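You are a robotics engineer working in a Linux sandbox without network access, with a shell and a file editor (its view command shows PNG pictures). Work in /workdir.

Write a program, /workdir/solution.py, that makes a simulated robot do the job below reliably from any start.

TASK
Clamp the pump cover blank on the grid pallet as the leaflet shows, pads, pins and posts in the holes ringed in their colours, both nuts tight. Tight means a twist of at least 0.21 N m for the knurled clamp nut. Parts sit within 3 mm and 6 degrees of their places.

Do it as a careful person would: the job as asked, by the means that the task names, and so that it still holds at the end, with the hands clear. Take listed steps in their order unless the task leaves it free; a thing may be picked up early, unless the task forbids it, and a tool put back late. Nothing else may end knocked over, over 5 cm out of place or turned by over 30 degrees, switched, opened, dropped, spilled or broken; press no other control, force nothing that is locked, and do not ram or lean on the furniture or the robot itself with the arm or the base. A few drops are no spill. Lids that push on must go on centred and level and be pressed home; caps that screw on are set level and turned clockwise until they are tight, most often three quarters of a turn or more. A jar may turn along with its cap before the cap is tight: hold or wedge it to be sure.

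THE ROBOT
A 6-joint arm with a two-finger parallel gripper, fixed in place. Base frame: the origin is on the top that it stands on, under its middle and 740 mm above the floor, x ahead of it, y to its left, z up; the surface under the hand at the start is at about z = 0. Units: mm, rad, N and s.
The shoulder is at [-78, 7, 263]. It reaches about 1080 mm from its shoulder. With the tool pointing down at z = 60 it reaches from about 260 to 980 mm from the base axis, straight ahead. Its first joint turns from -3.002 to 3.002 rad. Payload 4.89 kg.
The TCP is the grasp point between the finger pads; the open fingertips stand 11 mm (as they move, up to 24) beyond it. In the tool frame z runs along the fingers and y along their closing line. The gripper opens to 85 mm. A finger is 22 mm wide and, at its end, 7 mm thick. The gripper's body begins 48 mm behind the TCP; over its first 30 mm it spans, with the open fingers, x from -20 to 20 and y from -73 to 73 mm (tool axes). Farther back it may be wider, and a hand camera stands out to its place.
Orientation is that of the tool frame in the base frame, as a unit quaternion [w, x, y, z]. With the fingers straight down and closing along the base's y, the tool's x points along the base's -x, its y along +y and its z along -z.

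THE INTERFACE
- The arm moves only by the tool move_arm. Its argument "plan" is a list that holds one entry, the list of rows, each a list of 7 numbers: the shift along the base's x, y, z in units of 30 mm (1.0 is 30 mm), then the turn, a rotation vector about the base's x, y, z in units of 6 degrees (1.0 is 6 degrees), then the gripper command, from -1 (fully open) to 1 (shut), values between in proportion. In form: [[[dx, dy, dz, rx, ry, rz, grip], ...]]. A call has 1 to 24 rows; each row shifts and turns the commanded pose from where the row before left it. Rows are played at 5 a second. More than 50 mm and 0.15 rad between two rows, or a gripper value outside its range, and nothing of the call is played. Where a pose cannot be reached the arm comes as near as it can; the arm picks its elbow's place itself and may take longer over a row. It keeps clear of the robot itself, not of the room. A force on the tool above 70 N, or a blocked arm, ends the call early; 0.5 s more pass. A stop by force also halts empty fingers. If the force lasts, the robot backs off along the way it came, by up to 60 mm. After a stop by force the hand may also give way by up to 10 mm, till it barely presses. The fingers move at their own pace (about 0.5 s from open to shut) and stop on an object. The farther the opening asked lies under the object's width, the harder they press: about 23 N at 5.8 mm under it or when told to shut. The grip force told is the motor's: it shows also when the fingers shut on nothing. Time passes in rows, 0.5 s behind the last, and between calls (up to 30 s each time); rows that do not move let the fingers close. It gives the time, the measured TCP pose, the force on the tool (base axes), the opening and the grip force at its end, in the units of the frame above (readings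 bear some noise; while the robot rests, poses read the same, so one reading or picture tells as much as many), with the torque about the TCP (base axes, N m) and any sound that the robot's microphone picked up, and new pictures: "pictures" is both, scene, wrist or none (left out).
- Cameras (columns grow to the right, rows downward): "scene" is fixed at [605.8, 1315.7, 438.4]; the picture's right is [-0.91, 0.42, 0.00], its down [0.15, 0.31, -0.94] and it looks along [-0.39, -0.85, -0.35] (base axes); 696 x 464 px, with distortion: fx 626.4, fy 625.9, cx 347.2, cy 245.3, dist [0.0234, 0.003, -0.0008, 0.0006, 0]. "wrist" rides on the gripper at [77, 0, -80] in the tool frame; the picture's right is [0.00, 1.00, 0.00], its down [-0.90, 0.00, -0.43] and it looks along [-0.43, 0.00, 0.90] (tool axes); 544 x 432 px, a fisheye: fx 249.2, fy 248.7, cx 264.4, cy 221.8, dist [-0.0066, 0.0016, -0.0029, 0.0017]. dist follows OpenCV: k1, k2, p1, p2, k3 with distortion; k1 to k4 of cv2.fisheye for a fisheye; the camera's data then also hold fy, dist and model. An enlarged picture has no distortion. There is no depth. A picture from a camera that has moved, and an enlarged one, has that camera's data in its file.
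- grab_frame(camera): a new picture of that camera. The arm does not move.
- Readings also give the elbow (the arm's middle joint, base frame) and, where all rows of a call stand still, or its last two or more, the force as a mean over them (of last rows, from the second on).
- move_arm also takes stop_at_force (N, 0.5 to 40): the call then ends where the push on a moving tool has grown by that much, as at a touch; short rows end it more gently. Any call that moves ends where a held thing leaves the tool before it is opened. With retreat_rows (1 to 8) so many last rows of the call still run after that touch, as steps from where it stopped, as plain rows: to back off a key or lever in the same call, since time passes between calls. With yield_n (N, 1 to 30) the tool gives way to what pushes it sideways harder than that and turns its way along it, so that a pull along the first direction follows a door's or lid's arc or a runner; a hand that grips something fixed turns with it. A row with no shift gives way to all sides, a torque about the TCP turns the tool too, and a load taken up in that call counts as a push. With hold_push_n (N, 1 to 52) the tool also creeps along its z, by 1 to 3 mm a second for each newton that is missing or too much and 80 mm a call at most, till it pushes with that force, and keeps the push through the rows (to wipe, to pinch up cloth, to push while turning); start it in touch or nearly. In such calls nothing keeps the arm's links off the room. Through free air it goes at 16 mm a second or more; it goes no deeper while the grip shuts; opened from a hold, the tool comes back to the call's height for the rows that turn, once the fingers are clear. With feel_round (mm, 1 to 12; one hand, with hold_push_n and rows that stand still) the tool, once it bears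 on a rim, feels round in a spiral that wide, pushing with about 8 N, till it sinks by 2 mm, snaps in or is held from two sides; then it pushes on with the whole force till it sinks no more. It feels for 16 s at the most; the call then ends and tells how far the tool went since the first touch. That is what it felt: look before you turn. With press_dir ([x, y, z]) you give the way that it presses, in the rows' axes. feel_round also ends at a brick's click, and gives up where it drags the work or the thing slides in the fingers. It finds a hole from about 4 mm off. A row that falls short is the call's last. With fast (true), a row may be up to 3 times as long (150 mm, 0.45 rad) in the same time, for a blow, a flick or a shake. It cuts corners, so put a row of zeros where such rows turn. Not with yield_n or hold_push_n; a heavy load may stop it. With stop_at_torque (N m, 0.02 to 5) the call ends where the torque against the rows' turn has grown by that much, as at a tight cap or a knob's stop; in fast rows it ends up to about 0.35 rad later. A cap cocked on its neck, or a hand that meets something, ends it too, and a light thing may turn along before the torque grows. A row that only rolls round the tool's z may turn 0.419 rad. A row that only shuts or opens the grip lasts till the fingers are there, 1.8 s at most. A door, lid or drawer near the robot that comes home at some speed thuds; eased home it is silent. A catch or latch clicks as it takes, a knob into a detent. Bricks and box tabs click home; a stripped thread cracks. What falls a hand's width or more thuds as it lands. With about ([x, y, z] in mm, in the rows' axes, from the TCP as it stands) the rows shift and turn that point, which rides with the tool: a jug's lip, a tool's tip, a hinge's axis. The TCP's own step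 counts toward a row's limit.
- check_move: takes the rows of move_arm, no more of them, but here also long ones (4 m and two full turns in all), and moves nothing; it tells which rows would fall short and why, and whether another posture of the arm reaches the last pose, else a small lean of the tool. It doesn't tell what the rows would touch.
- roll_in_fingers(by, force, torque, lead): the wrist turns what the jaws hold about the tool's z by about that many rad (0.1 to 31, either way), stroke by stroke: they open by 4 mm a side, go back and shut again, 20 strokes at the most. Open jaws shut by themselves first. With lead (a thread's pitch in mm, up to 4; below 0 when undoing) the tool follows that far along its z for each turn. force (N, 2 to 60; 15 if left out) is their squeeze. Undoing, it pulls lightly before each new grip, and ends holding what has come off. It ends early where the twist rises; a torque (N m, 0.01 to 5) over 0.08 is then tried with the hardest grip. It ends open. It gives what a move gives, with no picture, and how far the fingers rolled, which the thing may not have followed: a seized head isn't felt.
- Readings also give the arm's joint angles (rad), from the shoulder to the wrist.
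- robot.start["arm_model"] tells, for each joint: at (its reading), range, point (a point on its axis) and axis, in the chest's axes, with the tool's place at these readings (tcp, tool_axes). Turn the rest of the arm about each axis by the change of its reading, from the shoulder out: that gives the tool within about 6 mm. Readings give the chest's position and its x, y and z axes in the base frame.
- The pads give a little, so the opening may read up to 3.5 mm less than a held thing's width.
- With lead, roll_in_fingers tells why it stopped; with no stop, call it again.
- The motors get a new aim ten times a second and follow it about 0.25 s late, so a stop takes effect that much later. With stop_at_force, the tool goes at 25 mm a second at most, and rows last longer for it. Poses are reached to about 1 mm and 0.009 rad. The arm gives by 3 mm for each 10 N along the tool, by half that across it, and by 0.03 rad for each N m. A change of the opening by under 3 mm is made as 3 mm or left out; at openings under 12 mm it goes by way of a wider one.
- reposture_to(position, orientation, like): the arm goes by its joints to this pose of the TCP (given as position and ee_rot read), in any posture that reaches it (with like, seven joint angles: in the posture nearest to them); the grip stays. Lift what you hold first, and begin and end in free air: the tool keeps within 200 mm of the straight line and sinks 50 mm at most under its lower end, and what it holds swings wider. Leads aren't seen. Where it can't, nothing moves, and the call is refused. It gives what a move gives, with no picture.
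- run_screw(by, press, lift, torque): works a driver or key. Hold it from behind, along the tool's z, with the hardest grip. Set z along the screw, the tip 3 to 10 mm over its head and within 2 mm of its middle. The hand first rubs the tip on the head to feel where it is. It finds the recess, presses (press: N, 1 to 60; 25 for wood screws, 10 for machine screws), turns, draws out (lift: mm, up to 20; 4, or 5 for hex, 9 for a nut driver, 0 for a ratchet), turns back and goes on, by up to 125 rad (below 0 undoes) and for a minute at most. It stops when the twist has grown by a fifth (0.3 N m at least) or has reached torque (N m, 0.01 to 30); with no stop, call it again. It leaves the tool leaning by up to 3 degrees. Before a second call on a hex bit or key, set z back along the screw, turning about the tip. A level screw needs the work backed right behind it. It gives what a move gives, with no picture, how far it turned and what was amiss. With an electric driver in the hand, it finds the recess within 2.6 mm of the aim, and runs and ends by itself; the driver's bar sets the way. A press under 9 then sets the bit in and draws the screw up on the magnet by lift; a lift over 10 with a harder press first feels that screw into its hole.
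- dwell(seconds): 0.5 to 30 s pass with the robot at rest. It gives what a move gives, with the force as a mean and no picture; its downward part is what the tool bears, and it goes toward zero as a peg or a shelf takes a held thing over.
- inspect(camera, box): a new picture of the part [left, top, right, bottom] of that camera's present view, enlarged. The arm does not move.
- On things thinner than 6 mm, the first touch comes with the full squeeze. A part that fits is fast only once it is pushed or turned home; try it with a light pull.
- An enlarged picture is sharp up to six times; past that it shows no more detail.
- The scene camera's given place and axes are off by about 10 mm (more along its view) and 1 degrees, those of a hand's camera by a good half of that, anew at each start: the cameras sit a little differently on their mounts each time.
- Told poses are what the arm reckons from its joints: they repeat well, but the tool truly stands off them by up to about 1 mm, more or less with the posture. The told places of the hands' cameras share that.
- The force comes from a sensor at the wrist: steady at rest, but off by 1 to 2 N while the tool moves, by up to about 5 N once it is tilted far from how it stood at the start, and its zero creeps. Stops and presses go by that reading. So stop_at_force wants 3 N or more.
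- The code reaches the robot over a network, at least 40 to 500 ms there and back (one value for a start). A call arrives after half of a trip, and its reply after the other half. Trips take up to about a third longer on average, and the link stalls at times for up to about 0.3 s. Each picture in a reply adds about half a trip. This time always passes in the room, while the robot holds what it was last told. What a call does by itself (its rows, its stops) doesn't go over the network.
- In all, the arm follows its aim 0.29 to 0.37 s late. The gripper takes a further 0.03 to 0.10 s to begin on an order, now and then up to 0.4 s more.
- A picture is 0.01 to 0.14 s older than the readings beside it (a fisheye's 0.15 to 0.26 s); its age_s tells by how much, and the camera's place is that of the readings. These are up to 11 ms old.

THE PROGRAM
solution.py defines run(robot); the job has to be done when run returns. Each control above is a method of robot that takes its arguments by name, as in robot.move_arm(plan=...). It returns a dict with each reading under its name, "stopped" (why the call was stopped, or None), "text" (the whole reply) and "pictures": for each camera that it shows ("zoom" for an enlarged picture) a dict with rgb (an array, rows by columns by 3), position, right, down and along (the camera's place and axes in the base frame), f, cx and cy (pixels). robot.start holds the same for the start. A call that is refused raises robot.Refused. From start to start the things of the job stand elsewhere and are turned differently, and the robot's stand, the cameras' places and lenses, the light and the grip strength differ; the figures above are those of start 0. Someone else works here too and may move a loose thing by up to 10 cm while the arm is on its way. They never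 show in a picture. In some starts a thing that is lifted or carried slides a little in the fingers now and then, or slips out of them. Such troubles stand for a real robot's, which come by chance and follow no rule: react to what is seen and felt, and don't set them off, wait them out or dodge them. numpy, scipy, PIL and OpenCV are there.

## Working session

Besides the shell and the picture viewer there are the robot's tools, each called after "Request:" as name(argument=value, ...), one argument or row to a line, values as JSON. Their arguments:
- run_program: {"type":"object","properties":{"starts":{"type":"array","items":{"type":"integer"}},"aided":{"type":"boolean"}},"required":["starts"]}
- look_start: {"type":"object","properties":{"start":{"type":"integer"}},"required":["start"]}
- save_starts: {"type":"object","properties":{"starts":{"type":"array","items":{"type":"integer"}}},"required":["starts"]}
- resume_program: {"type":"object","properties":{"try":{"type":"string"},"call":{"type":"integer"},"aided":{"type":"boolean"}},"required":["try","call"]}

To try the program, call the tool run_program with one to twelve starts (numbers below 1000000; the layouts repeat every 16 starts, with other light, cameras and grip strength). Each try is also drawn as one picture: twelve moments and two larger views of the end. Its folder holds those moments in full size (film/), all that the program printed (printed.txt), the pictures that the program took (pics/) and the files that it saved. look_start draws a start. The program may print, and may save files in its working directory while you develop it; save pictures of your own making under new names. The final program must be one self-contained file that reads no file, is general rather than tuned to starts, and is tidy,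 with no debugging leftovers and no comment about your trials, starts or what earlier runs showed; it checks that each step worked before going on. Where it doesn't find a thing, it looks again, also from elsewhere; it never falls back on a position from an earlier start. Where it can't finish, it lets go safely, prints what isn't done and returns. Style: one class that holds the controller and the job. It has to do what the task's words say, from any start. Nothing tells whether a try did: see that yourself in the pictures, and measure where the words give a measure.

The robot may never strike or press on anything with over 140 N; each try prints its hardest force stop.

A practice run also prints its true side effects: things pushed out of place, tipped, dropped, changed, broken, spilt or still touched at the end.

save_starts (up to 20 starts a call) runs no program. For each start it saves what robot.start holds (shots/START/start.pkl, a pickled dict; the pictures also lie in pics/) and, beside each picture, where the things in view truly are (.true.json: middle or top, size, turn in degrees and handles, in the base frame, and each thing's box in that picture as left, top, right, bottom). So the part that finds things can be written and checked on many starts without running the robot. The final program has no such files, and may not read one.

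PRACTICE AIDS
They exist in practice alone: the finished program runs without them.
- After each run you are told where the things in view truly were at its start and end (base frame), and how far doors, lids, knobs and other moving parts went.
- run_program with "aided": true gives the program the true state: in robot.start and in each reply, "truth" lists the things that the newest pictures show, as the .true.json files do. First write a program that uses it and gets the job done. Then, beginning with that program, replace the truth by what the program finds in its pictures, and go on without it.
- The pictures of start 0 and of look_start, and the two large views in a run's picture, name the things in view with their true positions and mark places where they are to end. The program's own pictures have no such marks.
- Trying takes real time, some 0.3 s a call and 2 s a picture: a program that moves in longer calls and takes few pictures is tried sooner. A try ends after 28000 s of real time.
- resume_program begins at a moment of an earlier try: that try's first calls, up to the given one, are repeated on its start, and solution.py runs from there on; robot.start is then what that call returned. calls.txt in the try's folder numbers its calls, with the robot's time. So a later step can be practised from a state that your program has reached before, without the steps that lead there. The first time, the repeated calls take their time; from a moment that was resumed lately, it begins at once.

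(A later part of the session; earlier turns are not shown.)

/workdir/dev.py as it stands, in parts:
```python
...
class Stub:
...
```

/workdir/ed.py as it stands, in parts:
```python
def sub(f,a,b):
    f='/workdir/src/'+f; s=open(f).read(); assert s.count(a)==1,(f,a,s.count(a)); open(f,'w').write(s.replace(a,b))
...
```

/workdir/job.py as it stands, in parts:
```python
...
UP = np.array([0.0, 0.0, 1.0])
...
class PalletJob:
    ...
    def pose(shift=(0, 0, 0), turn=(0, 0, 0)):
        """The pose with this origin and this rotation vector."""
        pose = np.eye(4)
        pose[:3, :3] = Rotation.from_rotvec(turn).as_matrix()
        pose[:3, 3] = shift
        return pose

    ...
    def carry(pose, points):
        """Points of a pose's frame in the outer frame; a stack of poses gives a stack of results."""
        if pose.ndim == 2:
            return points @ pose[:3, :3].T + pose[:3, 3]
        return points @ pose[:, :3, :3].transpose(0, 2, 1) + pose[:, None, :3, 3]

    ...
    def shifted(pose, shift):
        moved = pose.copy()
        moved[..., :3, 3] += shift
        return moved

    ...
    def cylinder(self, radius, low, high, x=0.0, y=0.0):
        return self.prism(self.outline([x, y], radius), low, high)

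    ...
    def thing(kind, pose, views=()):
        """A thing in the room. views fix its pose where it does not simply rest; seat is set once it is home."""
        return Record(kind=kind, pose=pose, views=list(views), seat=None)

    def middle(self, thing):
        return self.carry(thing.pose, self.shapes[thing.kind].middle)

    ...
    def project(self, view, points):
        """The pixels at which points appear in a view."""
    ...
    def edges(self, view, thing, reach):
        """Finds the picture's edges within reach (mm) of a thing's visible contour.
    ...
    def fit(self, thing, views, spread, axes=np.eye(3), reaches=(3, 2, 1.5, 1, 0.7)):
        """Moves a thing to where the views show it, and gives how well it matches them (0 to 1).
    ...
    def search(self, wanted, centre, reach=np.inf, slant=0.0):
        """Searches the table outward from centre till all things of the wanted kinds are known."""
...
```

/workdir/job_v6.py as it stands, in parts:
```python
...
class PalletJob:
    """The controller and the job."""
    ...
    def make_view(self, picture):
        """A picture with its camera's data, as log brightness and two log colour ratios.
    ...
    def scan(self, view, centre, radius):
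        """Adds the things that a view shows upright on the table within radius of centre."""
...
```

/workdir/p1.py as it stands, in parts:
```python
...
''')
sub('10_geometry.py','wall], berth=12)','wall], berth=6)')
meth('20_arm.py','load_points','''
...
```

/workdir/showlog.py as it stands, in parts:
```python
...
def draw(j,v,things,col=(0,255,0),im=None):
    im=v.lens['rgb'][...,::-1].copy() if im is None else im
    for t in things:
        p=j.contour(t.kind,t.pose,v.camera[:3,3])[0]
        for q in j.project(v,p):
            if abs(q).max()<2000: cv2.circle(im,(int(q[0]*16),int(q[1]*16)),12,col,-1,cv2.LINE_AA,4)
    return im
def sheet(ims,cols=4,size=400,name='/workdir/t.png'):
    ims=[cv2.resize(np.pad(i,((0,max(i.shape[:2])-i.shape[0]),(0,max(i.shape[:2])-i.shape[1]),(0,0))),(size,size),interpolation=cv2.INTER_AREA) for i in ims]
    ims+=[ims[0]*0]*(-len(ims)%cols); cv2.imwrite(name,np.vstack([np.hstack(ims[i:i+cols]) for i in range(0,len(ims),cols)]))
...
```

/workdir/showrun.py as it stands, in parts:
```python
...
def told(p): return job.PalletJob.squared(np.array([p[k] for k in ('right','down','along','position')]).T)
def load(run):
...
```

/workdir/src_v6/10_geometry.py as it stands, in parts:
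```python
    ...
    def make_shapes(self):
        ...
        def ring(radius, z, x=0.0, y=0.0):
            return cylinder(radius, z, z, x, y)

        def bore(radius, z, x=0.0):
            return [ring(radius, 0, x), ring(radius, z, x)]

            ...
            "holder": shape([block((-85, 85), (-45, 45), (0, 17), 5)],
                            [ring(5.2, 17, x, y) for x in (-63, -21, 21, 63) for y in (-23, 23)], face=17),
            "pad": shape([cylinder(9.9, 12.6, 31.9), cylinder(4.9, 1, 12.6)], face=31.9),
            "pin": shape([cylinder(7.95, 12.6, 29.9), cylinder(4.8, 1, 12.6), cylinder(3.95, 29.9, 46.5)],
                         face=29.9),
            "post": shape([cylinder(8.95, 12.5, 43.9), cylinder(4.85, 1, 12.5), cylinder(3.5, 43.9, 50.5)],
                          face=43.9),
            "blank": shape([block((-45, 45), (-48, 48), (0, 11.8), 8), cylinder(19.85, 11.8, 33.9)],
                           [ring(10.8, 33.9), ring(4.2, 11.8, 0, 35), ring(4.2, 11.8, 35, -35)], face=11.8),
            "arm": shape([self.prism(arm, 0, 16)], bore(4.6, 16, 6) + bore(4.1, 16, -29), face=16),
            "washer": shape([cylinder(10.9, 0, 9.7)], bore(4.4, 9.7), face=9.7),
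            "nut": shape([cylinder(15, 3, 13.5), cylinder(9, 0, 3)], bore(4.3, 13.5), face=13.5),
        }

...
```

View /workdir/runs/042_start3023/film.png

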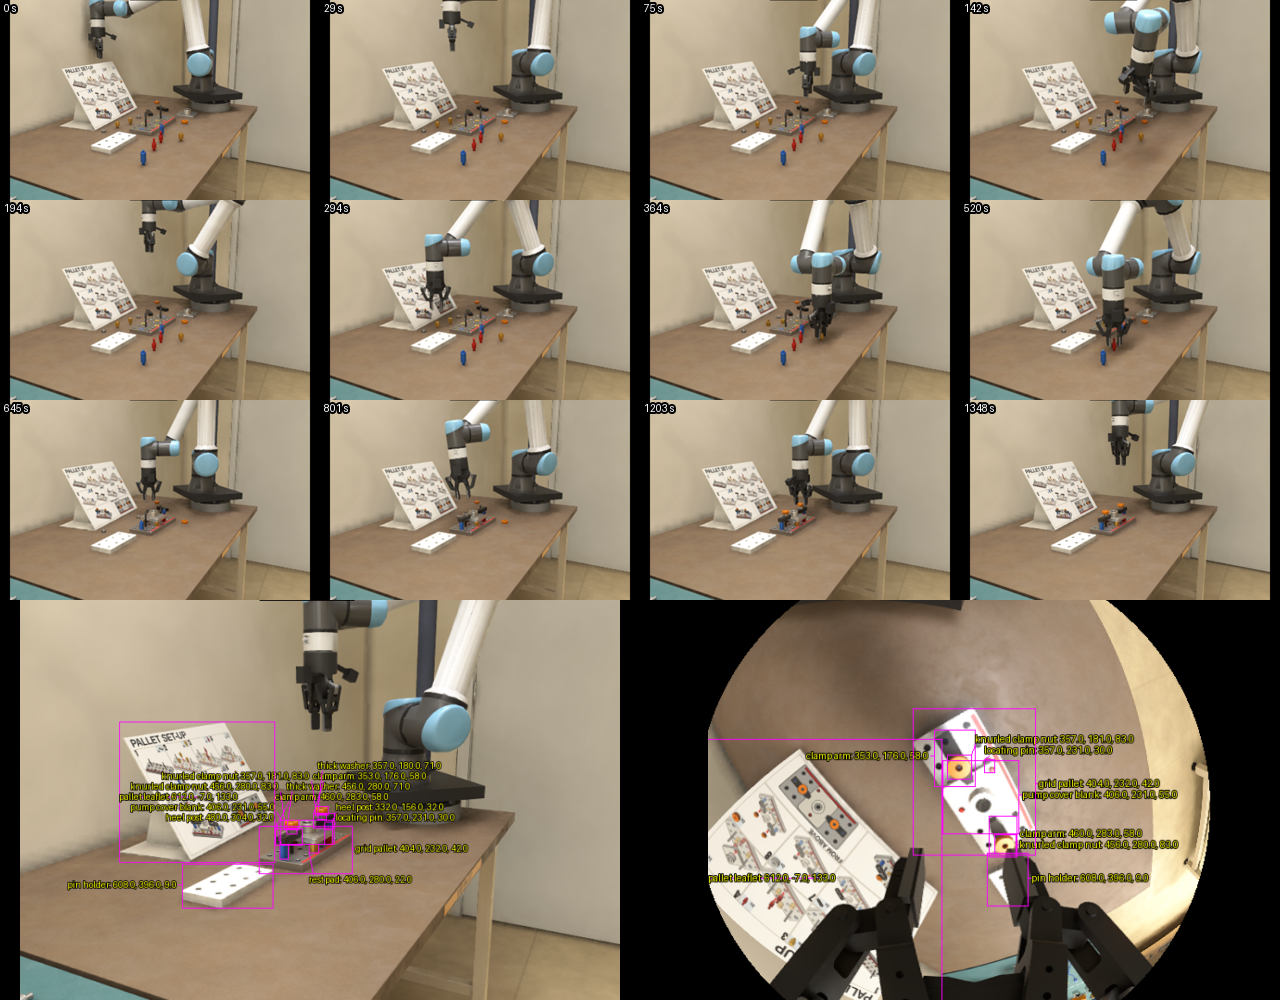

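```bash
cd /workdir && python3 - <<'EOF'
import cv2,numpy as np
ids=[407,415,421,424,427,430,433,439,446,452,455,458,461,464,470,480,485,493,499,504]
ims=[]
for i in ids:
    im=cv2.resize(cv2.imread(f'runs/042_start3023/pics/{i}_zoom.png'),(320,320),interpolation=cv2.INTER_AREA); cv2.putText(im,str(i),(5,22),0,0.7,(0,255,255),2); ims.append(im)
cv2.imwrite('t.png',np.vstack([np.hstack(ims[k:k+5]) for k in range(0,20,5)]))
EOF
```

```text
(no output)
```

View /workdir/t.png

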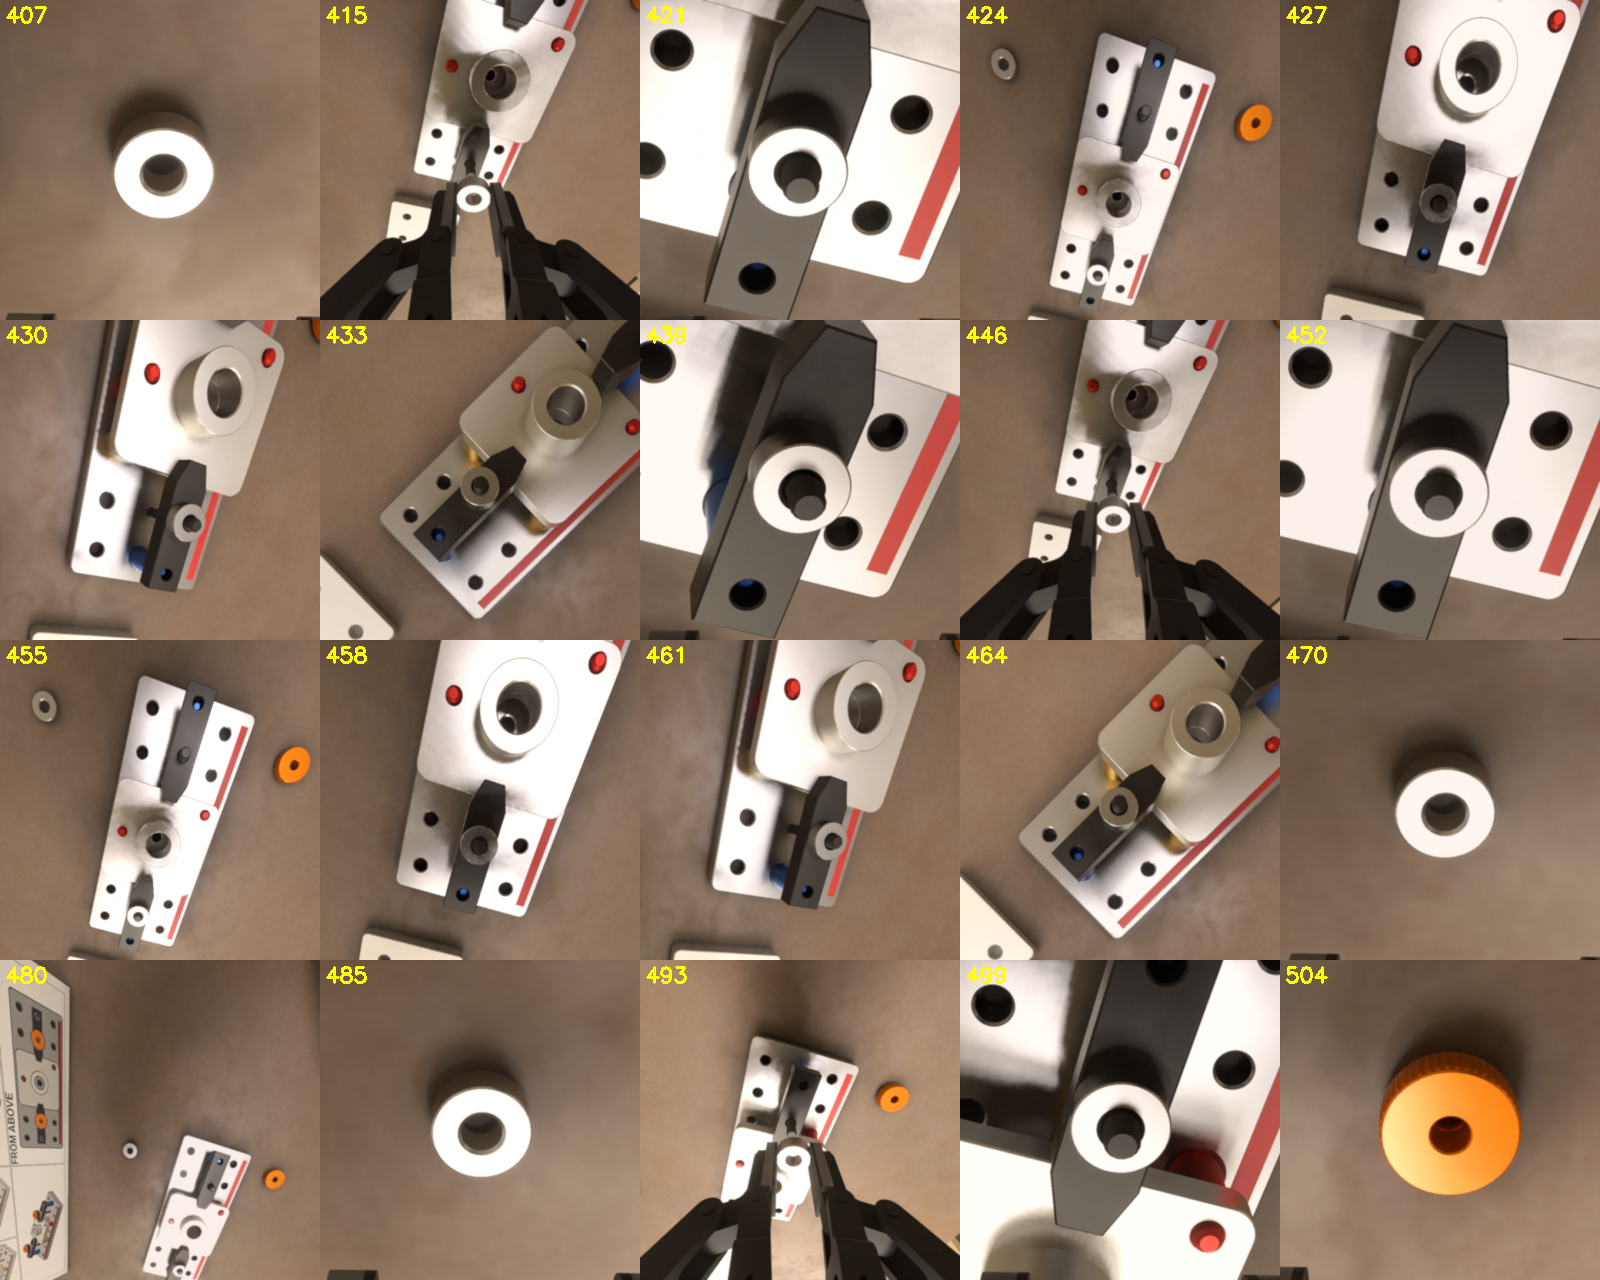

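```bash
cd /workdir && cat > t_si.py <<'EOF'
import glob,re,numpy as np
from collections import defaultdict
good=defaultdict(list); bad=defaultdict(list)
for f in sorted(glob.glob('runs/0[2-4]*/trace.txt')):
    if int(f[5:8])<20: continue
    for l in open(f):
        m=re.search(r'fit (pad|pin|blank|post|arm|washer|nut) pic(\d+) m=([\d.]+) moved.* err \[(.*?)\] tilt (\d+)',l)
        if m:
            e=np.array(m[4].split(),float); ok=np.linalg.norm(e)<3
            (good if ok else bad)[m[1]].append((float(m[3]),f.split('/')[1],int(m[2])))
for k in good:
    g=sorted(good[k]); print(k,len(g),np.percentile([x[0] for x in g],[0,2,10,50]).round(2),g[:4]); print('    not seated/unlisted:',sorted(bad[k])[:6], len(bad[k]))
import pickle; pickle.dump(dict(good),open('seated.pkl','wb'))
EOF
python3 t_si.py; cat runs/042_start3023/pics/421_zoom.json | cut -c1-600
```

```text
pad 204 [0.3  0.74 0.8  0.86] [(0.3, '021_start21', 42), (0.72, '021_start31', 25), (0.72, '032_start35', 37), (0.74, '020_start11', 35)]
    not seated/unlisted: [(0.18, '021_start21', 42), (0.19, '021_start21', 42), (0.2, '021_start21', 42), (0.23, '021_start21', 42), (0.25, '021_start21', 42), (0.3, '021_start21', 42)] 9
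pin 128 [0.28 0.55 0.83 0.87] [(0.28, '021_start31', 42), (0.32, '021_start31', 42), (0.34, '021_start31', 42), (0.73, '025_start27', 60)]
    not seated/unlisted: [(0.15, '021_start31', 42), (0.2, '021_start31', 42), (0.2, '021_start31', 42), (0.23, '021_start31', 42), (0.28, '021_start31', 42), (0.3, '021_start31', 42)] 6
blank 122 [0.27 0.29 0.33 0.64] [(0.27, '020_start9', 35), (0.28, '020_start9', 35), (0.29, '021_start24', 40), (0.3, '020_start11', 42)]
    not seated/unlisted: [] 0
post 130 [0.78 0.79 0.81 0.85] [(0.78, '020_start2', 43), (0.78, '032_start41', 95), (0.79, '021_start21', 64), (0.79, '021_start24', 210)]
    not seated/unlisted: [(0.27, '021_start24', 53), (0.28, '021_start24', 53), (0.28, '021_start24', 53), (0.28, '021_start24', 53), (0.36, '021_start21', 70), (0.52, '021_start21', 70)] 6
arm 220 [0.22 0.24 0.29 0.79] [(0.22, '020_start9', 49), (0.23, '020_start11', 54), (0.23, '021_start31', 65), (0.24, '020_start11', 51)]
    not seated/unlisted: [(0.1, '021_start31', 65), (0.11, '020_start11', 54), (0.11, '021_start31', 65), (0.12, '020_start11', 54), (0.12, '021_start20', 59), (0.13, '020_start11', 54)] 49
washer 138 [0.15 0.28 0.65 0.76] [(0.15, '021_start21', 85), (0.22, '021_start21', 85), (0.25, '021_start16', 62), (0.29, '021_start16', 60)]
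    not seated/unlisted: [(0.08, '020_start11', 59), (0.11, '020_start11', 62), (0.16, '020_start11', 62), (0.16, '021_start16', 60), (0.16, '021_start16', 62), (0.16, '021_start16', 64)] 36
nut 245 [0.72 0.79 0.84 0.9 ] [(0.72, '020_start2', 81), (0.73, '020_start2', 91), (0.74, '020_start2', 101), (0.76, '020_start2', 76)]
    not seated/unlisted: [] 0
{"position": [417.2, 212.7, 243.4], "right": [-0.8663, 0.4995, -0.0045], "down": [0.4488, 0.7823, 0.4318], "along": [0.2192, 0.3721, -0.9019], "f": 1427.5, "cx": 214.0, "cy": 276.7, "age_s": 0.203}
```

```bash
cd /workdir && sed -i 's/<20: continue/<24: continue/' t_si.py && python3 t_si.py && cat > t_w.py <<'EOF'
from showrun import *
np.set_printoptions(precision=2,suppress=True,linewidth=200)
S=sorted(pickle.load(open('seated.pkl','rb'))['washer']); ims=[]
for m,run,i in S[:6]+S[len(S)//2:len(S)//2+2]:
    j,at,log=load(run); v=at(i)
    w=min((t for t in j.things if t.kind=='washer'),key=lambda t:np.linalg.norm(t.pose[:2,3]-j.tool[:2,3]))
    mm=j.fit(w,[v],(1,1,.5,.005,.005,.02),reaches=(2,1.5,1,.7)); e=j.edges(v,w,1.0)
    hits=e.clear*np.exp(-0.5*(e.aside/(0.25+0.7*e.grain))**2)
    loc=j.carry(np.linalg.inv(w.pose),e.points); out=np.sign(((e.points-w.pose[:3,3])[:,:2]*e.across[:,:2]).sum(1))*e.aside
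    top=(loc[:,2]>9)&~e.marks
    print(run,i,m,'%.2f'%mm,'marks %.2f n%d out %.2f'%(hits[e.marks].mean(),e.marks.sum(),np.median(out[e.marks])),'top %.2f out %.2f'%(hits[top].mean(),np.median(out[top])),'rest %.2f'%hits[~top&~e.marks].mean())
    ims.append(draw(j,v,[w]))
sheet(ims,cols=4,size=400)
EOF
python3 t_w.py
```

```text
pad 108 [0.72 0.74 0.79 0.85] [(0.72, '032_start35', 37), (0.74, '030_start1012', 26), (0.74, '041_start2006', 26), (0.75, '030_start1012', 34)]
    not seated/unlisted: [] 0
pin 61 [0.73 0.75 0.79 0.86] [(0.73, '025_start27', 60), (0.75, '032_start35', 70), (0.75, '032_start43', 65), (0.76, '032_start35', 67)]
    not seated/unlisted: [] 0
post 67 [0.78 0.79 0.81 0.85] [(0.78, '032_start41', 95), (0.79, '024_start26', 79), (0.79, '041_start2000', 45), (0.8, '041_start2000', 42)]
    not seated/unlisted: [] 0
arm 66 [0.65 0.69 0.76 0.86] [(0.65, '025_start19', 81), (0.69, '030_start1018', 50), (0.7, '025_start23', 90), (0.7, '032_start41', 103)]
    not seated/unlisted: [(0.17, '041_start2003', 55)] 1
blank 27 [0.58 0.61 0.65 0.71] [(0.58, '030_start1012', 48), (0.64, '025_start18', 81), (0.64, '032_start33', 71), (0.65, '041_start2001', 37)]
    not seated/unlisted: [] 0
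washer 57 [0.52 0.64 0.66 0.72] [(0.52, '030_start1012', 65), (0.64, '028_start19', 40), (0.65, '030_start1012', 72), (0.65, '032_start33', 108)]
    not seated/unlisted: [] 0
nut 120 [0.78 0.8  0.88 0.91] [(0.78, '030_start1017', 65), (0.79, '030_start1012', 80), (0.79, '030_start1016', 79), (0.82, '024_start26', 137)]
    not seated/unlisted: [] 0
030_start1012 65 0.52 0.52 marks 0.30 n15 out 0.55 top 0.85 out 0.01 rest 0.58
028_start19 40 0.64 0.64 marks 0.50 n15 out 0.50 top 0.88 out 0.07 rest 0.67
030_start1012 72 0.65 0.65 marks 0.51 n15 out 0.43 top 0.89 out 0.06 rest 0.62
032_start33 108 0.65 0.65 marks 0.51 n15 out 0.42 top 0.88 out 0.09 rest 0.63
032_start45 128 0.65 0.65 marks 0.61 n15 out 0.31 top 0.82 out 0.02 rest 0.52
041_start2001 59 0.65 0.65 marks 0.54 n11 out 0.44 top 0.92 out 0.00 rest 0.57
041_start2010 53 0.72 0.72 marks 0.70 n15 out 0.17 top 0.75 out 0.15 rest 0.74
041_start2010 56 0.72 0.72 marks 0.68 n11 out 0.19 top 0.77 out 0.11 rest 0.71
```

View /workdir/t.png

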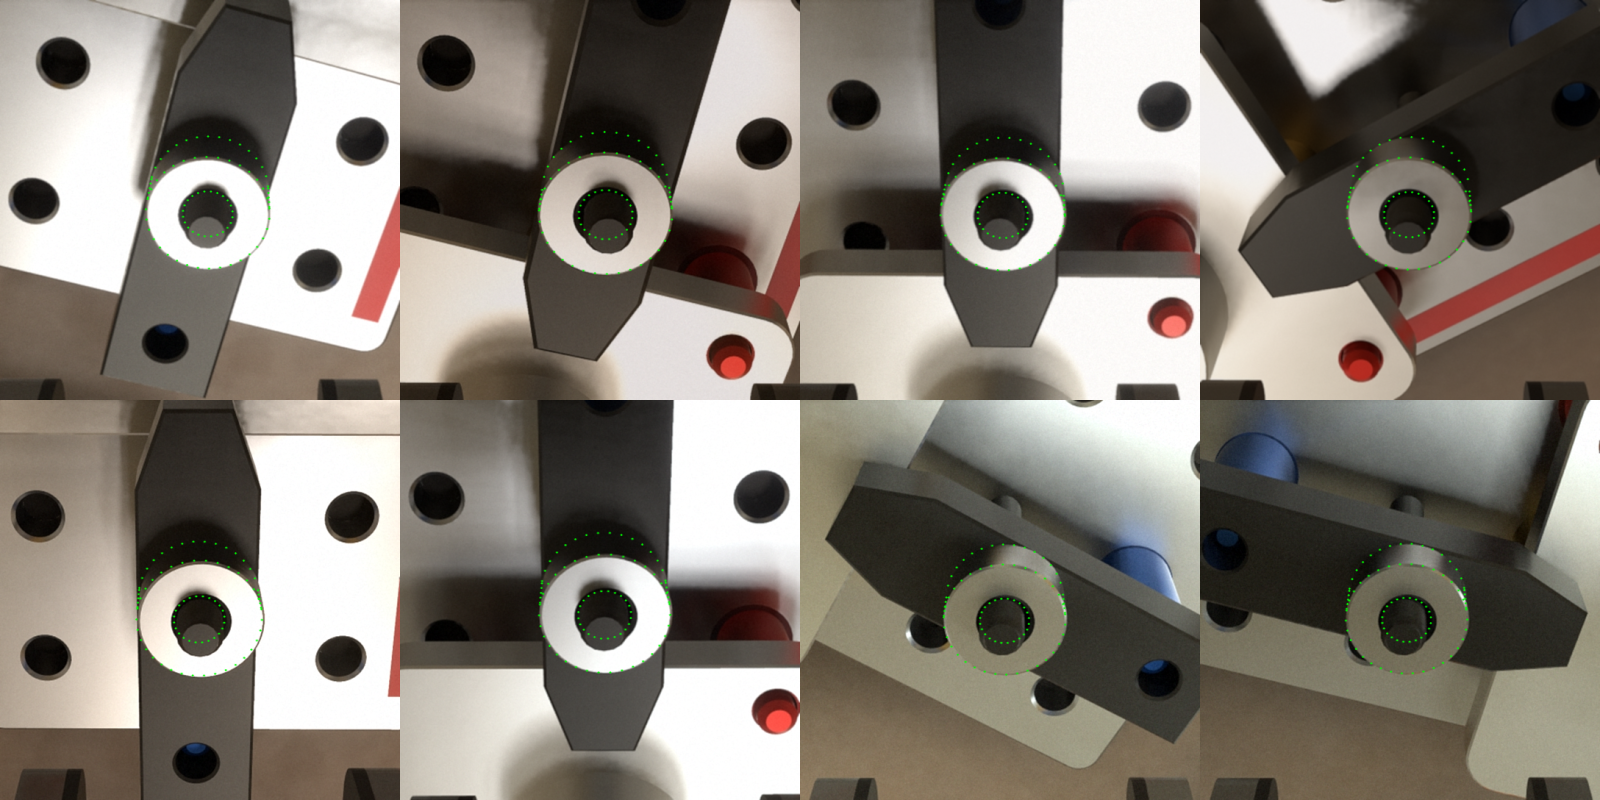

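```bash
cd /workdir && cat > t_w2.py <<'EOF'
from showrun import *
import re,glob
from collections import defaultdict
np.set_printoptions(precision=2,suppress=True,linewidth=200)
G=pickle.load(open('seated.pkl','rb')); by=defaultdict(list)
for k,L in G.items():
    L=sorted(L)
    for m,run,i in (L if k in('washer','blank') else L[:6]+L[6::5]): by[run].append((k,i,'seat'))
for run in list(by):
    for l in open(f'runs/{run}/trace.txt'):
        m=re.search(r'again washer pic(\d+) tilt 0 ',l)
        if m: by[run].append(('washer',int(m[1]),'loose'))
res=defaultdict(list)
def si(j,t,v,pose):
    t.pose=pose; return j.fit(t,[v],(1,1,.5,.005,.005,.02),reaches=(2,1.5,1,.7))
for run,items in by.items():
    j,at,log=load(run); base=j.shapes['washer'].marks
    for k,i,how in items:
        v=at(i); c=[t for t in j.things if t.kind==k]
        t=min(c,key=lambda t:np.linalg.norm(j.project(v,j.middle(t))-272)); p=t.pose
        if k=='washer':
            for r in 4.4,4.6,4.75,4.9:
                j.shapes['washer'].marks=[j.cylinder(r,0,0),j.cylinder(r,9.7,9.7)]
                t.pose=p; res[('washer',how,r)].append(si(j,t,v,p) if how=='seat' else j.fit(t,[v],job.RESTING,reaches=(4,3,3,2,1,.7)))
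            j.shapes['washer'].marks=[j.cylinder(4.7,0,0),j.cylinder(4.7,9.7,9.7)]
        if how=='seat':
            for dz in 0,3,5,8: res[(k,'high',dz)].append(si(j,t,v,j.shifted(p,-dz*UP)))
            t.pose=p
            nxt={'arm':('washer',(6,0,16)),'washer':('nut',(0,0,10))}.get(k)
            if nxt: res[(nxt[0],'absent',0)].append(si(j,j.thing(nxt[0],None),v,p@j.pose(nxt[1])))
for key in sorted(res): print(key,len(res[key]),np.percentile(res[key],[0,10,50,90,100]))
EOF
time python3 t_w2.py
```

```text
('arm', 'high', 0) 18 [0.65 0.7  0.83 0.89 0.91]
('arm', 'high', 3) 18 [0.22 0.7  0.8  0.85 0.88]
('arm', 'high', 5) 18 [0.19 0.35 0.59 0.8  0.86]
('arm', 'high', 8) 18 [0.16 0.3  0.39 0.7  0.76]
('blank', 'high', 0) 27 [0.58 0.64 0.71 0.79 0.81]
('blank', 'high', 3) 27 [0.55 0.62 0.68 0.75 0.76]
('blank', 'high', 5) 27 [0.35 0.41 0.51 0.58 0.59]
('blank', 'high', 8) 27 [0.19 0.21 0.37 0.43 0.45]
('nut', 'absent', 0) 57 [0.2  0.24 0.29 0.35 0.49]
('nut', 'high', 0) 29 [0.78 0.81 0.9  0.92 0.93]
('nut', 'high', 3) 29 [0.35 0.46 0.57 0.87 0.9 ]
('nut', 'high', 5) 29 [0.31 0.35 0.43 0.51 0.58]
('nut', 'high', 8) 29 [0.21 0.24 0.34 0.45 0.49]
('pad', 'high', 0) 27 [0.72 0.74 0.83 0.9  0.96]
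('pad', 'high', 3) 27 [0.66 0.73 0.79 0.88 0.91]
('pad', 'high', 5) 27 [0.36 0.48 0.62 0.85 0.92]
('pad', 'high', 8) 27 [0.28 0.35 0.43 0.72 0.86]
('pin', 'high', 0) 17 [0.73 0.75 0.85 0.88 0.89]
('pin', 'high', 3) 17 [0.59 0.63 0.77 0.81 0.84]
('pin', 'high', 5) 17 [0.46 0.48 0.58 0.8  0.81]
('pin', 'high', 8) 17 [0.43 0.51 0.62 0.71 0.75]
('post', 'high', 0) 19 [0.78 0.79 0.84 0.89 0.98]
('post', 'high', 3) 19 [0.47 0.56 0.69 0.83 0.97]
('post', 'high', 5) 19 [0.42 0.44 0.52 0.78 0.93]
('post', 'high', 8) 19 [0.36 0.39 0.47 0.61 0.86]
('washer', 'absent', 0) 18 [0.32 0.33 0.41 0.49 0.53]
('washer', 'high', 0) 57 [0.67 0.69 0.75 0.8  0.82]
('washer', 'high', 3) 57 [0.38 0.63 0.71 0.76 0.8 ]
('washer', 'high', 5) 57 [0.17 0.27 0.35 0.65 0.74]
('washer', 'high', 8) 57 [0.21 0.24 0.29 0.35 0.61]
('washer', 'loose', 4.4) 92 [0.61 0.75 0.82 0.88 0.92]
('washer', 'loose', 4.6) 92 [0.62 0.75 0.79 0.82 0.85]
('washer', 'loose', 4.75) 92 [0.6  0.7  0.74 0.77 0.85]
('washer', 'loose', 4.9) 92 [0.57 0.66 0.7  0.74 0.86]
('washer', 'seat', 4.4) 57 [0.52 0.66 0.72 0.82 0.86]
('washer', 'seat', 4.6) 57 [0.6  0.69 0.74 0.79 0.86]
('washer', 'seat', 4.75) 57 [0.7  0.71 0.76 0.8  0.83]
('washer', 'seat', 4.9) 57 [0.75 0.78 0.8  0.83 0.85]
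real	2m12.328s
user	1m32.874s
sys	0m3.485s
```

```bash
cd /workdir && cat > t_w3.py <<'EOF'
from showrun import *
import re
from collections import defaultdict
np.set_printoptions(precision=2,suppress=True,linewidth=200)
G=pickle.load(open('seated.pkl','rb')); by=defaultdict(list)
for k in 'washer','blank':
    for m,run,i in G[k]: by[run].append((k,i,'seat'))
for run in list(by):
    for l in open(f'runs/{run}/trace.txt'):
        m=re.search(r'again (washer|blank) pic(\d+) tilt 0 ',l)
        if m: by[run].append((m[1],int(m[2]),'loose'))
res=defaultdict(list)
for run,items in by.items():
    j,at,log=load(run); R=lambda r,z,x=0,y=0: j.cylinder(r,z,z,x,y)
    for k,i,how in items:
        v=at(i); t=min((t for t in j.things if t.kind==k),key=lambda t:np.linalg.norm(j.project(v,j.middle(t))-272)); p=t.pose
        opts={(a,b):[R(a,0),R(b,9.7)] for a,b in ((4.4,4.4),(4.4,4.7),(4.4,4.85),(4.2,4.7),(4.2,4.85))} if k=='washer' else \
             {(a,b):[R(a,33.9),R(b,11.8,0,35),R(b,11.8,35,-35)] for a,b in ((10.8,4.2),(11.1,4.2),(10.5,4.2),(10.8,4.6),(10.8,4.9))}
        for key,marks in opts.items():
            j.shapes[k].marks=marks; t.pose=p
            res[(k,how,key)].append(j.fit(t,[v],(1,1,.5,.005,.005,.02),reaches=(2,1.5,1,.7)) if how=='seat' else j.fit(t,[v],job.RESTING,reaches=(4,3,3,2,1,.7)))
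for key in sorted(res): print(key,len(res[key]),np.percentile(res[key],[0,10,50,90,100]))
EOF
time python3 t_w3.py
```

```text
('blank', 'loose', (10.5, 4.2)) 36 [0.68 0.75 0.82 0.86 0.87]
('blank', 'loose', (10.8, 4.2)) 36 [0.7  0.78 0.85 0.88 0.89]
('blank', 'loose', (10.8, 4.6)) 36 [0.73 0.76 0.81 0.87 0.89]
('blank', 'loose', (10.8, 4.9)) 36 [0.64 0.68 0.74 0.79 0.82]
('blank', 'loose', (11.1, 4.2)) 36 [0.71 0.78 0.82 0.85 0.86]
('blank', 'seat', (10.5, 4.2)) 27 [0.56 0.65 0.67 0.75 0.78]
('blank', 'seat', (10.8, 4.2)) 27 [0.58 0.64 0.71 0.79 0.81]
('blank', 'seat', (10.8, 4.6)) 27 [0.65 0.72 0.78 0.83 0.88]
('blank', 'seat', (10.8, 4.9)) 27 [0.61 0.67 0.73 0.8  0.85]
('blank', 'seat', (11.1, 4.2)) 27 [0.62 0.65 0.72 0.77 0.79]
('washer', 'loose', (4.2, 4.7)) 88 [0.61 0.73 0.76 0.79 0.83]
('washer', 'loose', (4.2, 4.85)) 88 [0.57 0.67 0.71 0.75 0.86]
('washer', 'loose', (4.4, 4.4)) 88 [0.61 0.75 0.82 0.88 0.92]
('washer', 'loose', (4.4, 4.7)) 88 [0.61 0.73 0.76 0.79 0.83]
('washer', 'loose', (4.4, 4.85)) 88 [0.57 0.67 0.71 0.75 0.86]
('washer', 'seat', (4.2, 4.7)) 57 [0.67 0.69 0.75 0.8  0.82]
('washer', 'seat', (4.2, 4.85)) 57 [0.73 0.75 0.78 0.81 0.84]
('washer', 'seat', (4.4, 4.4)) 57 [0.52 0.66 0.72 0.82 0.86]
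('washer', 'seat', (4.4, 4.7)) 57 [0.67 0.69 0.75 0.8  0.82]
('washer', 'seat', (4.4, 4.85)) 57 [0.73 0.75 0.78 0.81 0.84]
real	1m55.606s
user	1m24.793s
sys	0m2.623s
```

```bash
cd /workdir && python3 - <<'EOF'
from ed import *
sub('10_geometry.py','bore(4.4, 9.7)','bore(4.7, 9.7)')
sub('10_geometry.py','ring(4.2, 11.8, 0, 35), ring(4.2, 11.8, 35, -35)','ring(4.6, 11.8, 0, 35), ring(4.6, 11.8, 35, -35)')
EOF
./build.sh; cat > t_w4.py <<'EOF'
from showrun import *
import job_v6,glob
for mod in job_v6,job:
    j=mod.PalletJob(Stub(0)); out=[]
    for i in 421,452:
        pic=json.load(open(f'runs/042_start3023/pics/{i}_zoom.json')); pic['rgb']=cv2.imread(f'runs/042_start3023/pics/{i}_zoom.png')[...,::-1]
        j.mounts=[j.camera_mount]*3000; j.measured=told(pic)@np.linalg.inv(j.camera_mount); v=j.make_view(pic)
        best=(0,None)
        for dx in -3,0,3:
            for dy in -3,0,3:
                w=j.thing('washer',j.pose((456+dx,280+dy,66))); j.things=[w]; m=j.fit(w,[v],job.RESTING,reaches=(4,3,3,2,1,.7)); best=max(best,(m,w.pose),key=lambda x:x[0])
        w.pose=best[1]; p=j.thing('pallet',j.pose(w.pose[:3,3]*(1,1,0),np.radians(-135)*UP)@j.pose((70,0,0))); j.things=[w,p]
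        out.append(round(j.fit(w,[v],(1,1,.5,.005,.005,.02),reaches=(2,1.5,1,.7)),2))
    print(mod.__name__,out)
# wide scans: same things found?
tot={}
for run in sorted(glob.glob('runs/041_*/log.pkl'))[:11]:
    j,at,log=load(run.split('/')[1]); line=[]
    for i in range(17,21):
        if any(t[3] for t in log[i]['things']) or log[i]['pic']['f']>700: continue
        for name,shapes in ('old',job_v6.PalletJob(Stub(0)).shapes),('new',job.PalletJob(Stub(0)).shapes):
            v=at(i); j.shapes=shapes; j.things=[t for t in j.things if t.kind in('stand','pallet','leaflet')]
            c=v.camera; d=c[:3,:3]@[(272-v.lens['cx'])/v.lens['f'],(272-v.lens['cy'])/v.lens['f'],1]; tgt=c[:3,3]+d*(8-c[2,3])/d[2]
            old=job.THINGS; job.THINGS={'blank':1,'washer':2}; j.scan(v,tgt,240); job.THINGS=old
            for t in j.things[3:]:
                e=min([np.linalg.norm(j.middle(t)-x['centre']) for x in v.truth if NAMES.get(x['name'])==t.kind] or [99])
                tot[name,t.kind,e<4]=tot.get((name,t.kind,e<4),0)+1
print(sorted(tot.items()))
EOF
time python3 t_w4.py
```

```text
1737 job.py
job_v6 [0.31, 0.31]
job [0.31, 0.31]
[(('new', 'blank', np.True_), 16), (('new', 'washer', np.False_), 3), (('new', 'washer', np.True_), 31), (('old', 'blank', np.True_), 16), (('old', 'washer', np.False_), 3), (('old', 'washer', np.True_), 31)]
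real	2m23.925s
user	1m46.477s
sys	0m1.864s
```

```bash
cd /workdir && cat > t_w5.py <<'EOF'
from showrun import *
import job_v6
ims=[]
for mod in job_v6,job:
    j=mod.PalletJob(Stub(0)); out=[]
    for i in 421,452:
        pic=json.load(open(f'runs/042_start3023/pics/{i}_zoom.json')); pic['rgb']=cv2.imread(f'runs/042_start3023/pics/{i}_zoom.png')[...,::-1]
        j.mounts=[j.camera_mount]*3000; j.measured=told(pic)@np.linalg.inv(j.camera_mount); v=j.make_view(pic)
        c=v.camera; d=c[:3,:3]@[(268-pic['cx'])/pic['f'],(292-pic['cy'])/pic['f'],1]; top=c[:3,3]+d*(75.7-c[2,3])/d[2]
        best=(0,None)
        for k in -6,-3,0,3,6:
            w=j.thing('washer',j.pose(top+k*d-9.7*UP)); j.things=[w]; m=j.fit(w,[v],(5,5,3,.005,.005,.02),reaches=(3,2,2,1,.7)); best=max(best,(m,w.pose),key=lambda x:x[0])
        w.pose=best[1]; p=j.thing('pallet',j.pose(w.pose[:3,3]-66*UP,np.radians(-135)*UP)@j.pose((70,0,0))); j.things=[w,p]
        out.append((round(j.fit(w,[v],(1,1,.5,.005,.005,.02),reaches=(2,1.5,1,.7)),2),w.pose[:3,3].round(1).tolist()))
    print(mod.__name__,out)
EOF
python3 t_w5.py
```

```text
job_v6 [(0.53, [452.2, 285.9, 69.9]), (0.5, [451.8, 286.6, 70.9])]
job [(0.66, [452.1, 285.9, 69.7]), (0.69, [451.8, 286.6, 71.0])]
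```

```bash
cd /workdir && cp job.py solution.py && cp job.py job_v7.py && rm -rf src_v7 && cp -r src src_v7 && awk 'length>120' solution.py | wc -l && diff job_v6.py solution.py
```

```text
0
198c198
<                            [ring(10.8, 33.9), ring(4.2, 11.8, 0, 35), ring(4.2, 11.8, 35, -35)], face=11.8),
---
>                            [ring(10.8, 33.9), ring(4.6, 11.8, 0, 35), ring(4.6, 11.8, 35, -35)], face=11.8),
200c200
<             "washer": shape([cylinder(10.9, 0, 9.7)], bore(4.4, 9.7), face=9.7),
---
>             "washer": shape([cylinder(10.9, 0, 9.7)], bore(4.7, 9.7), face=9.7),
```

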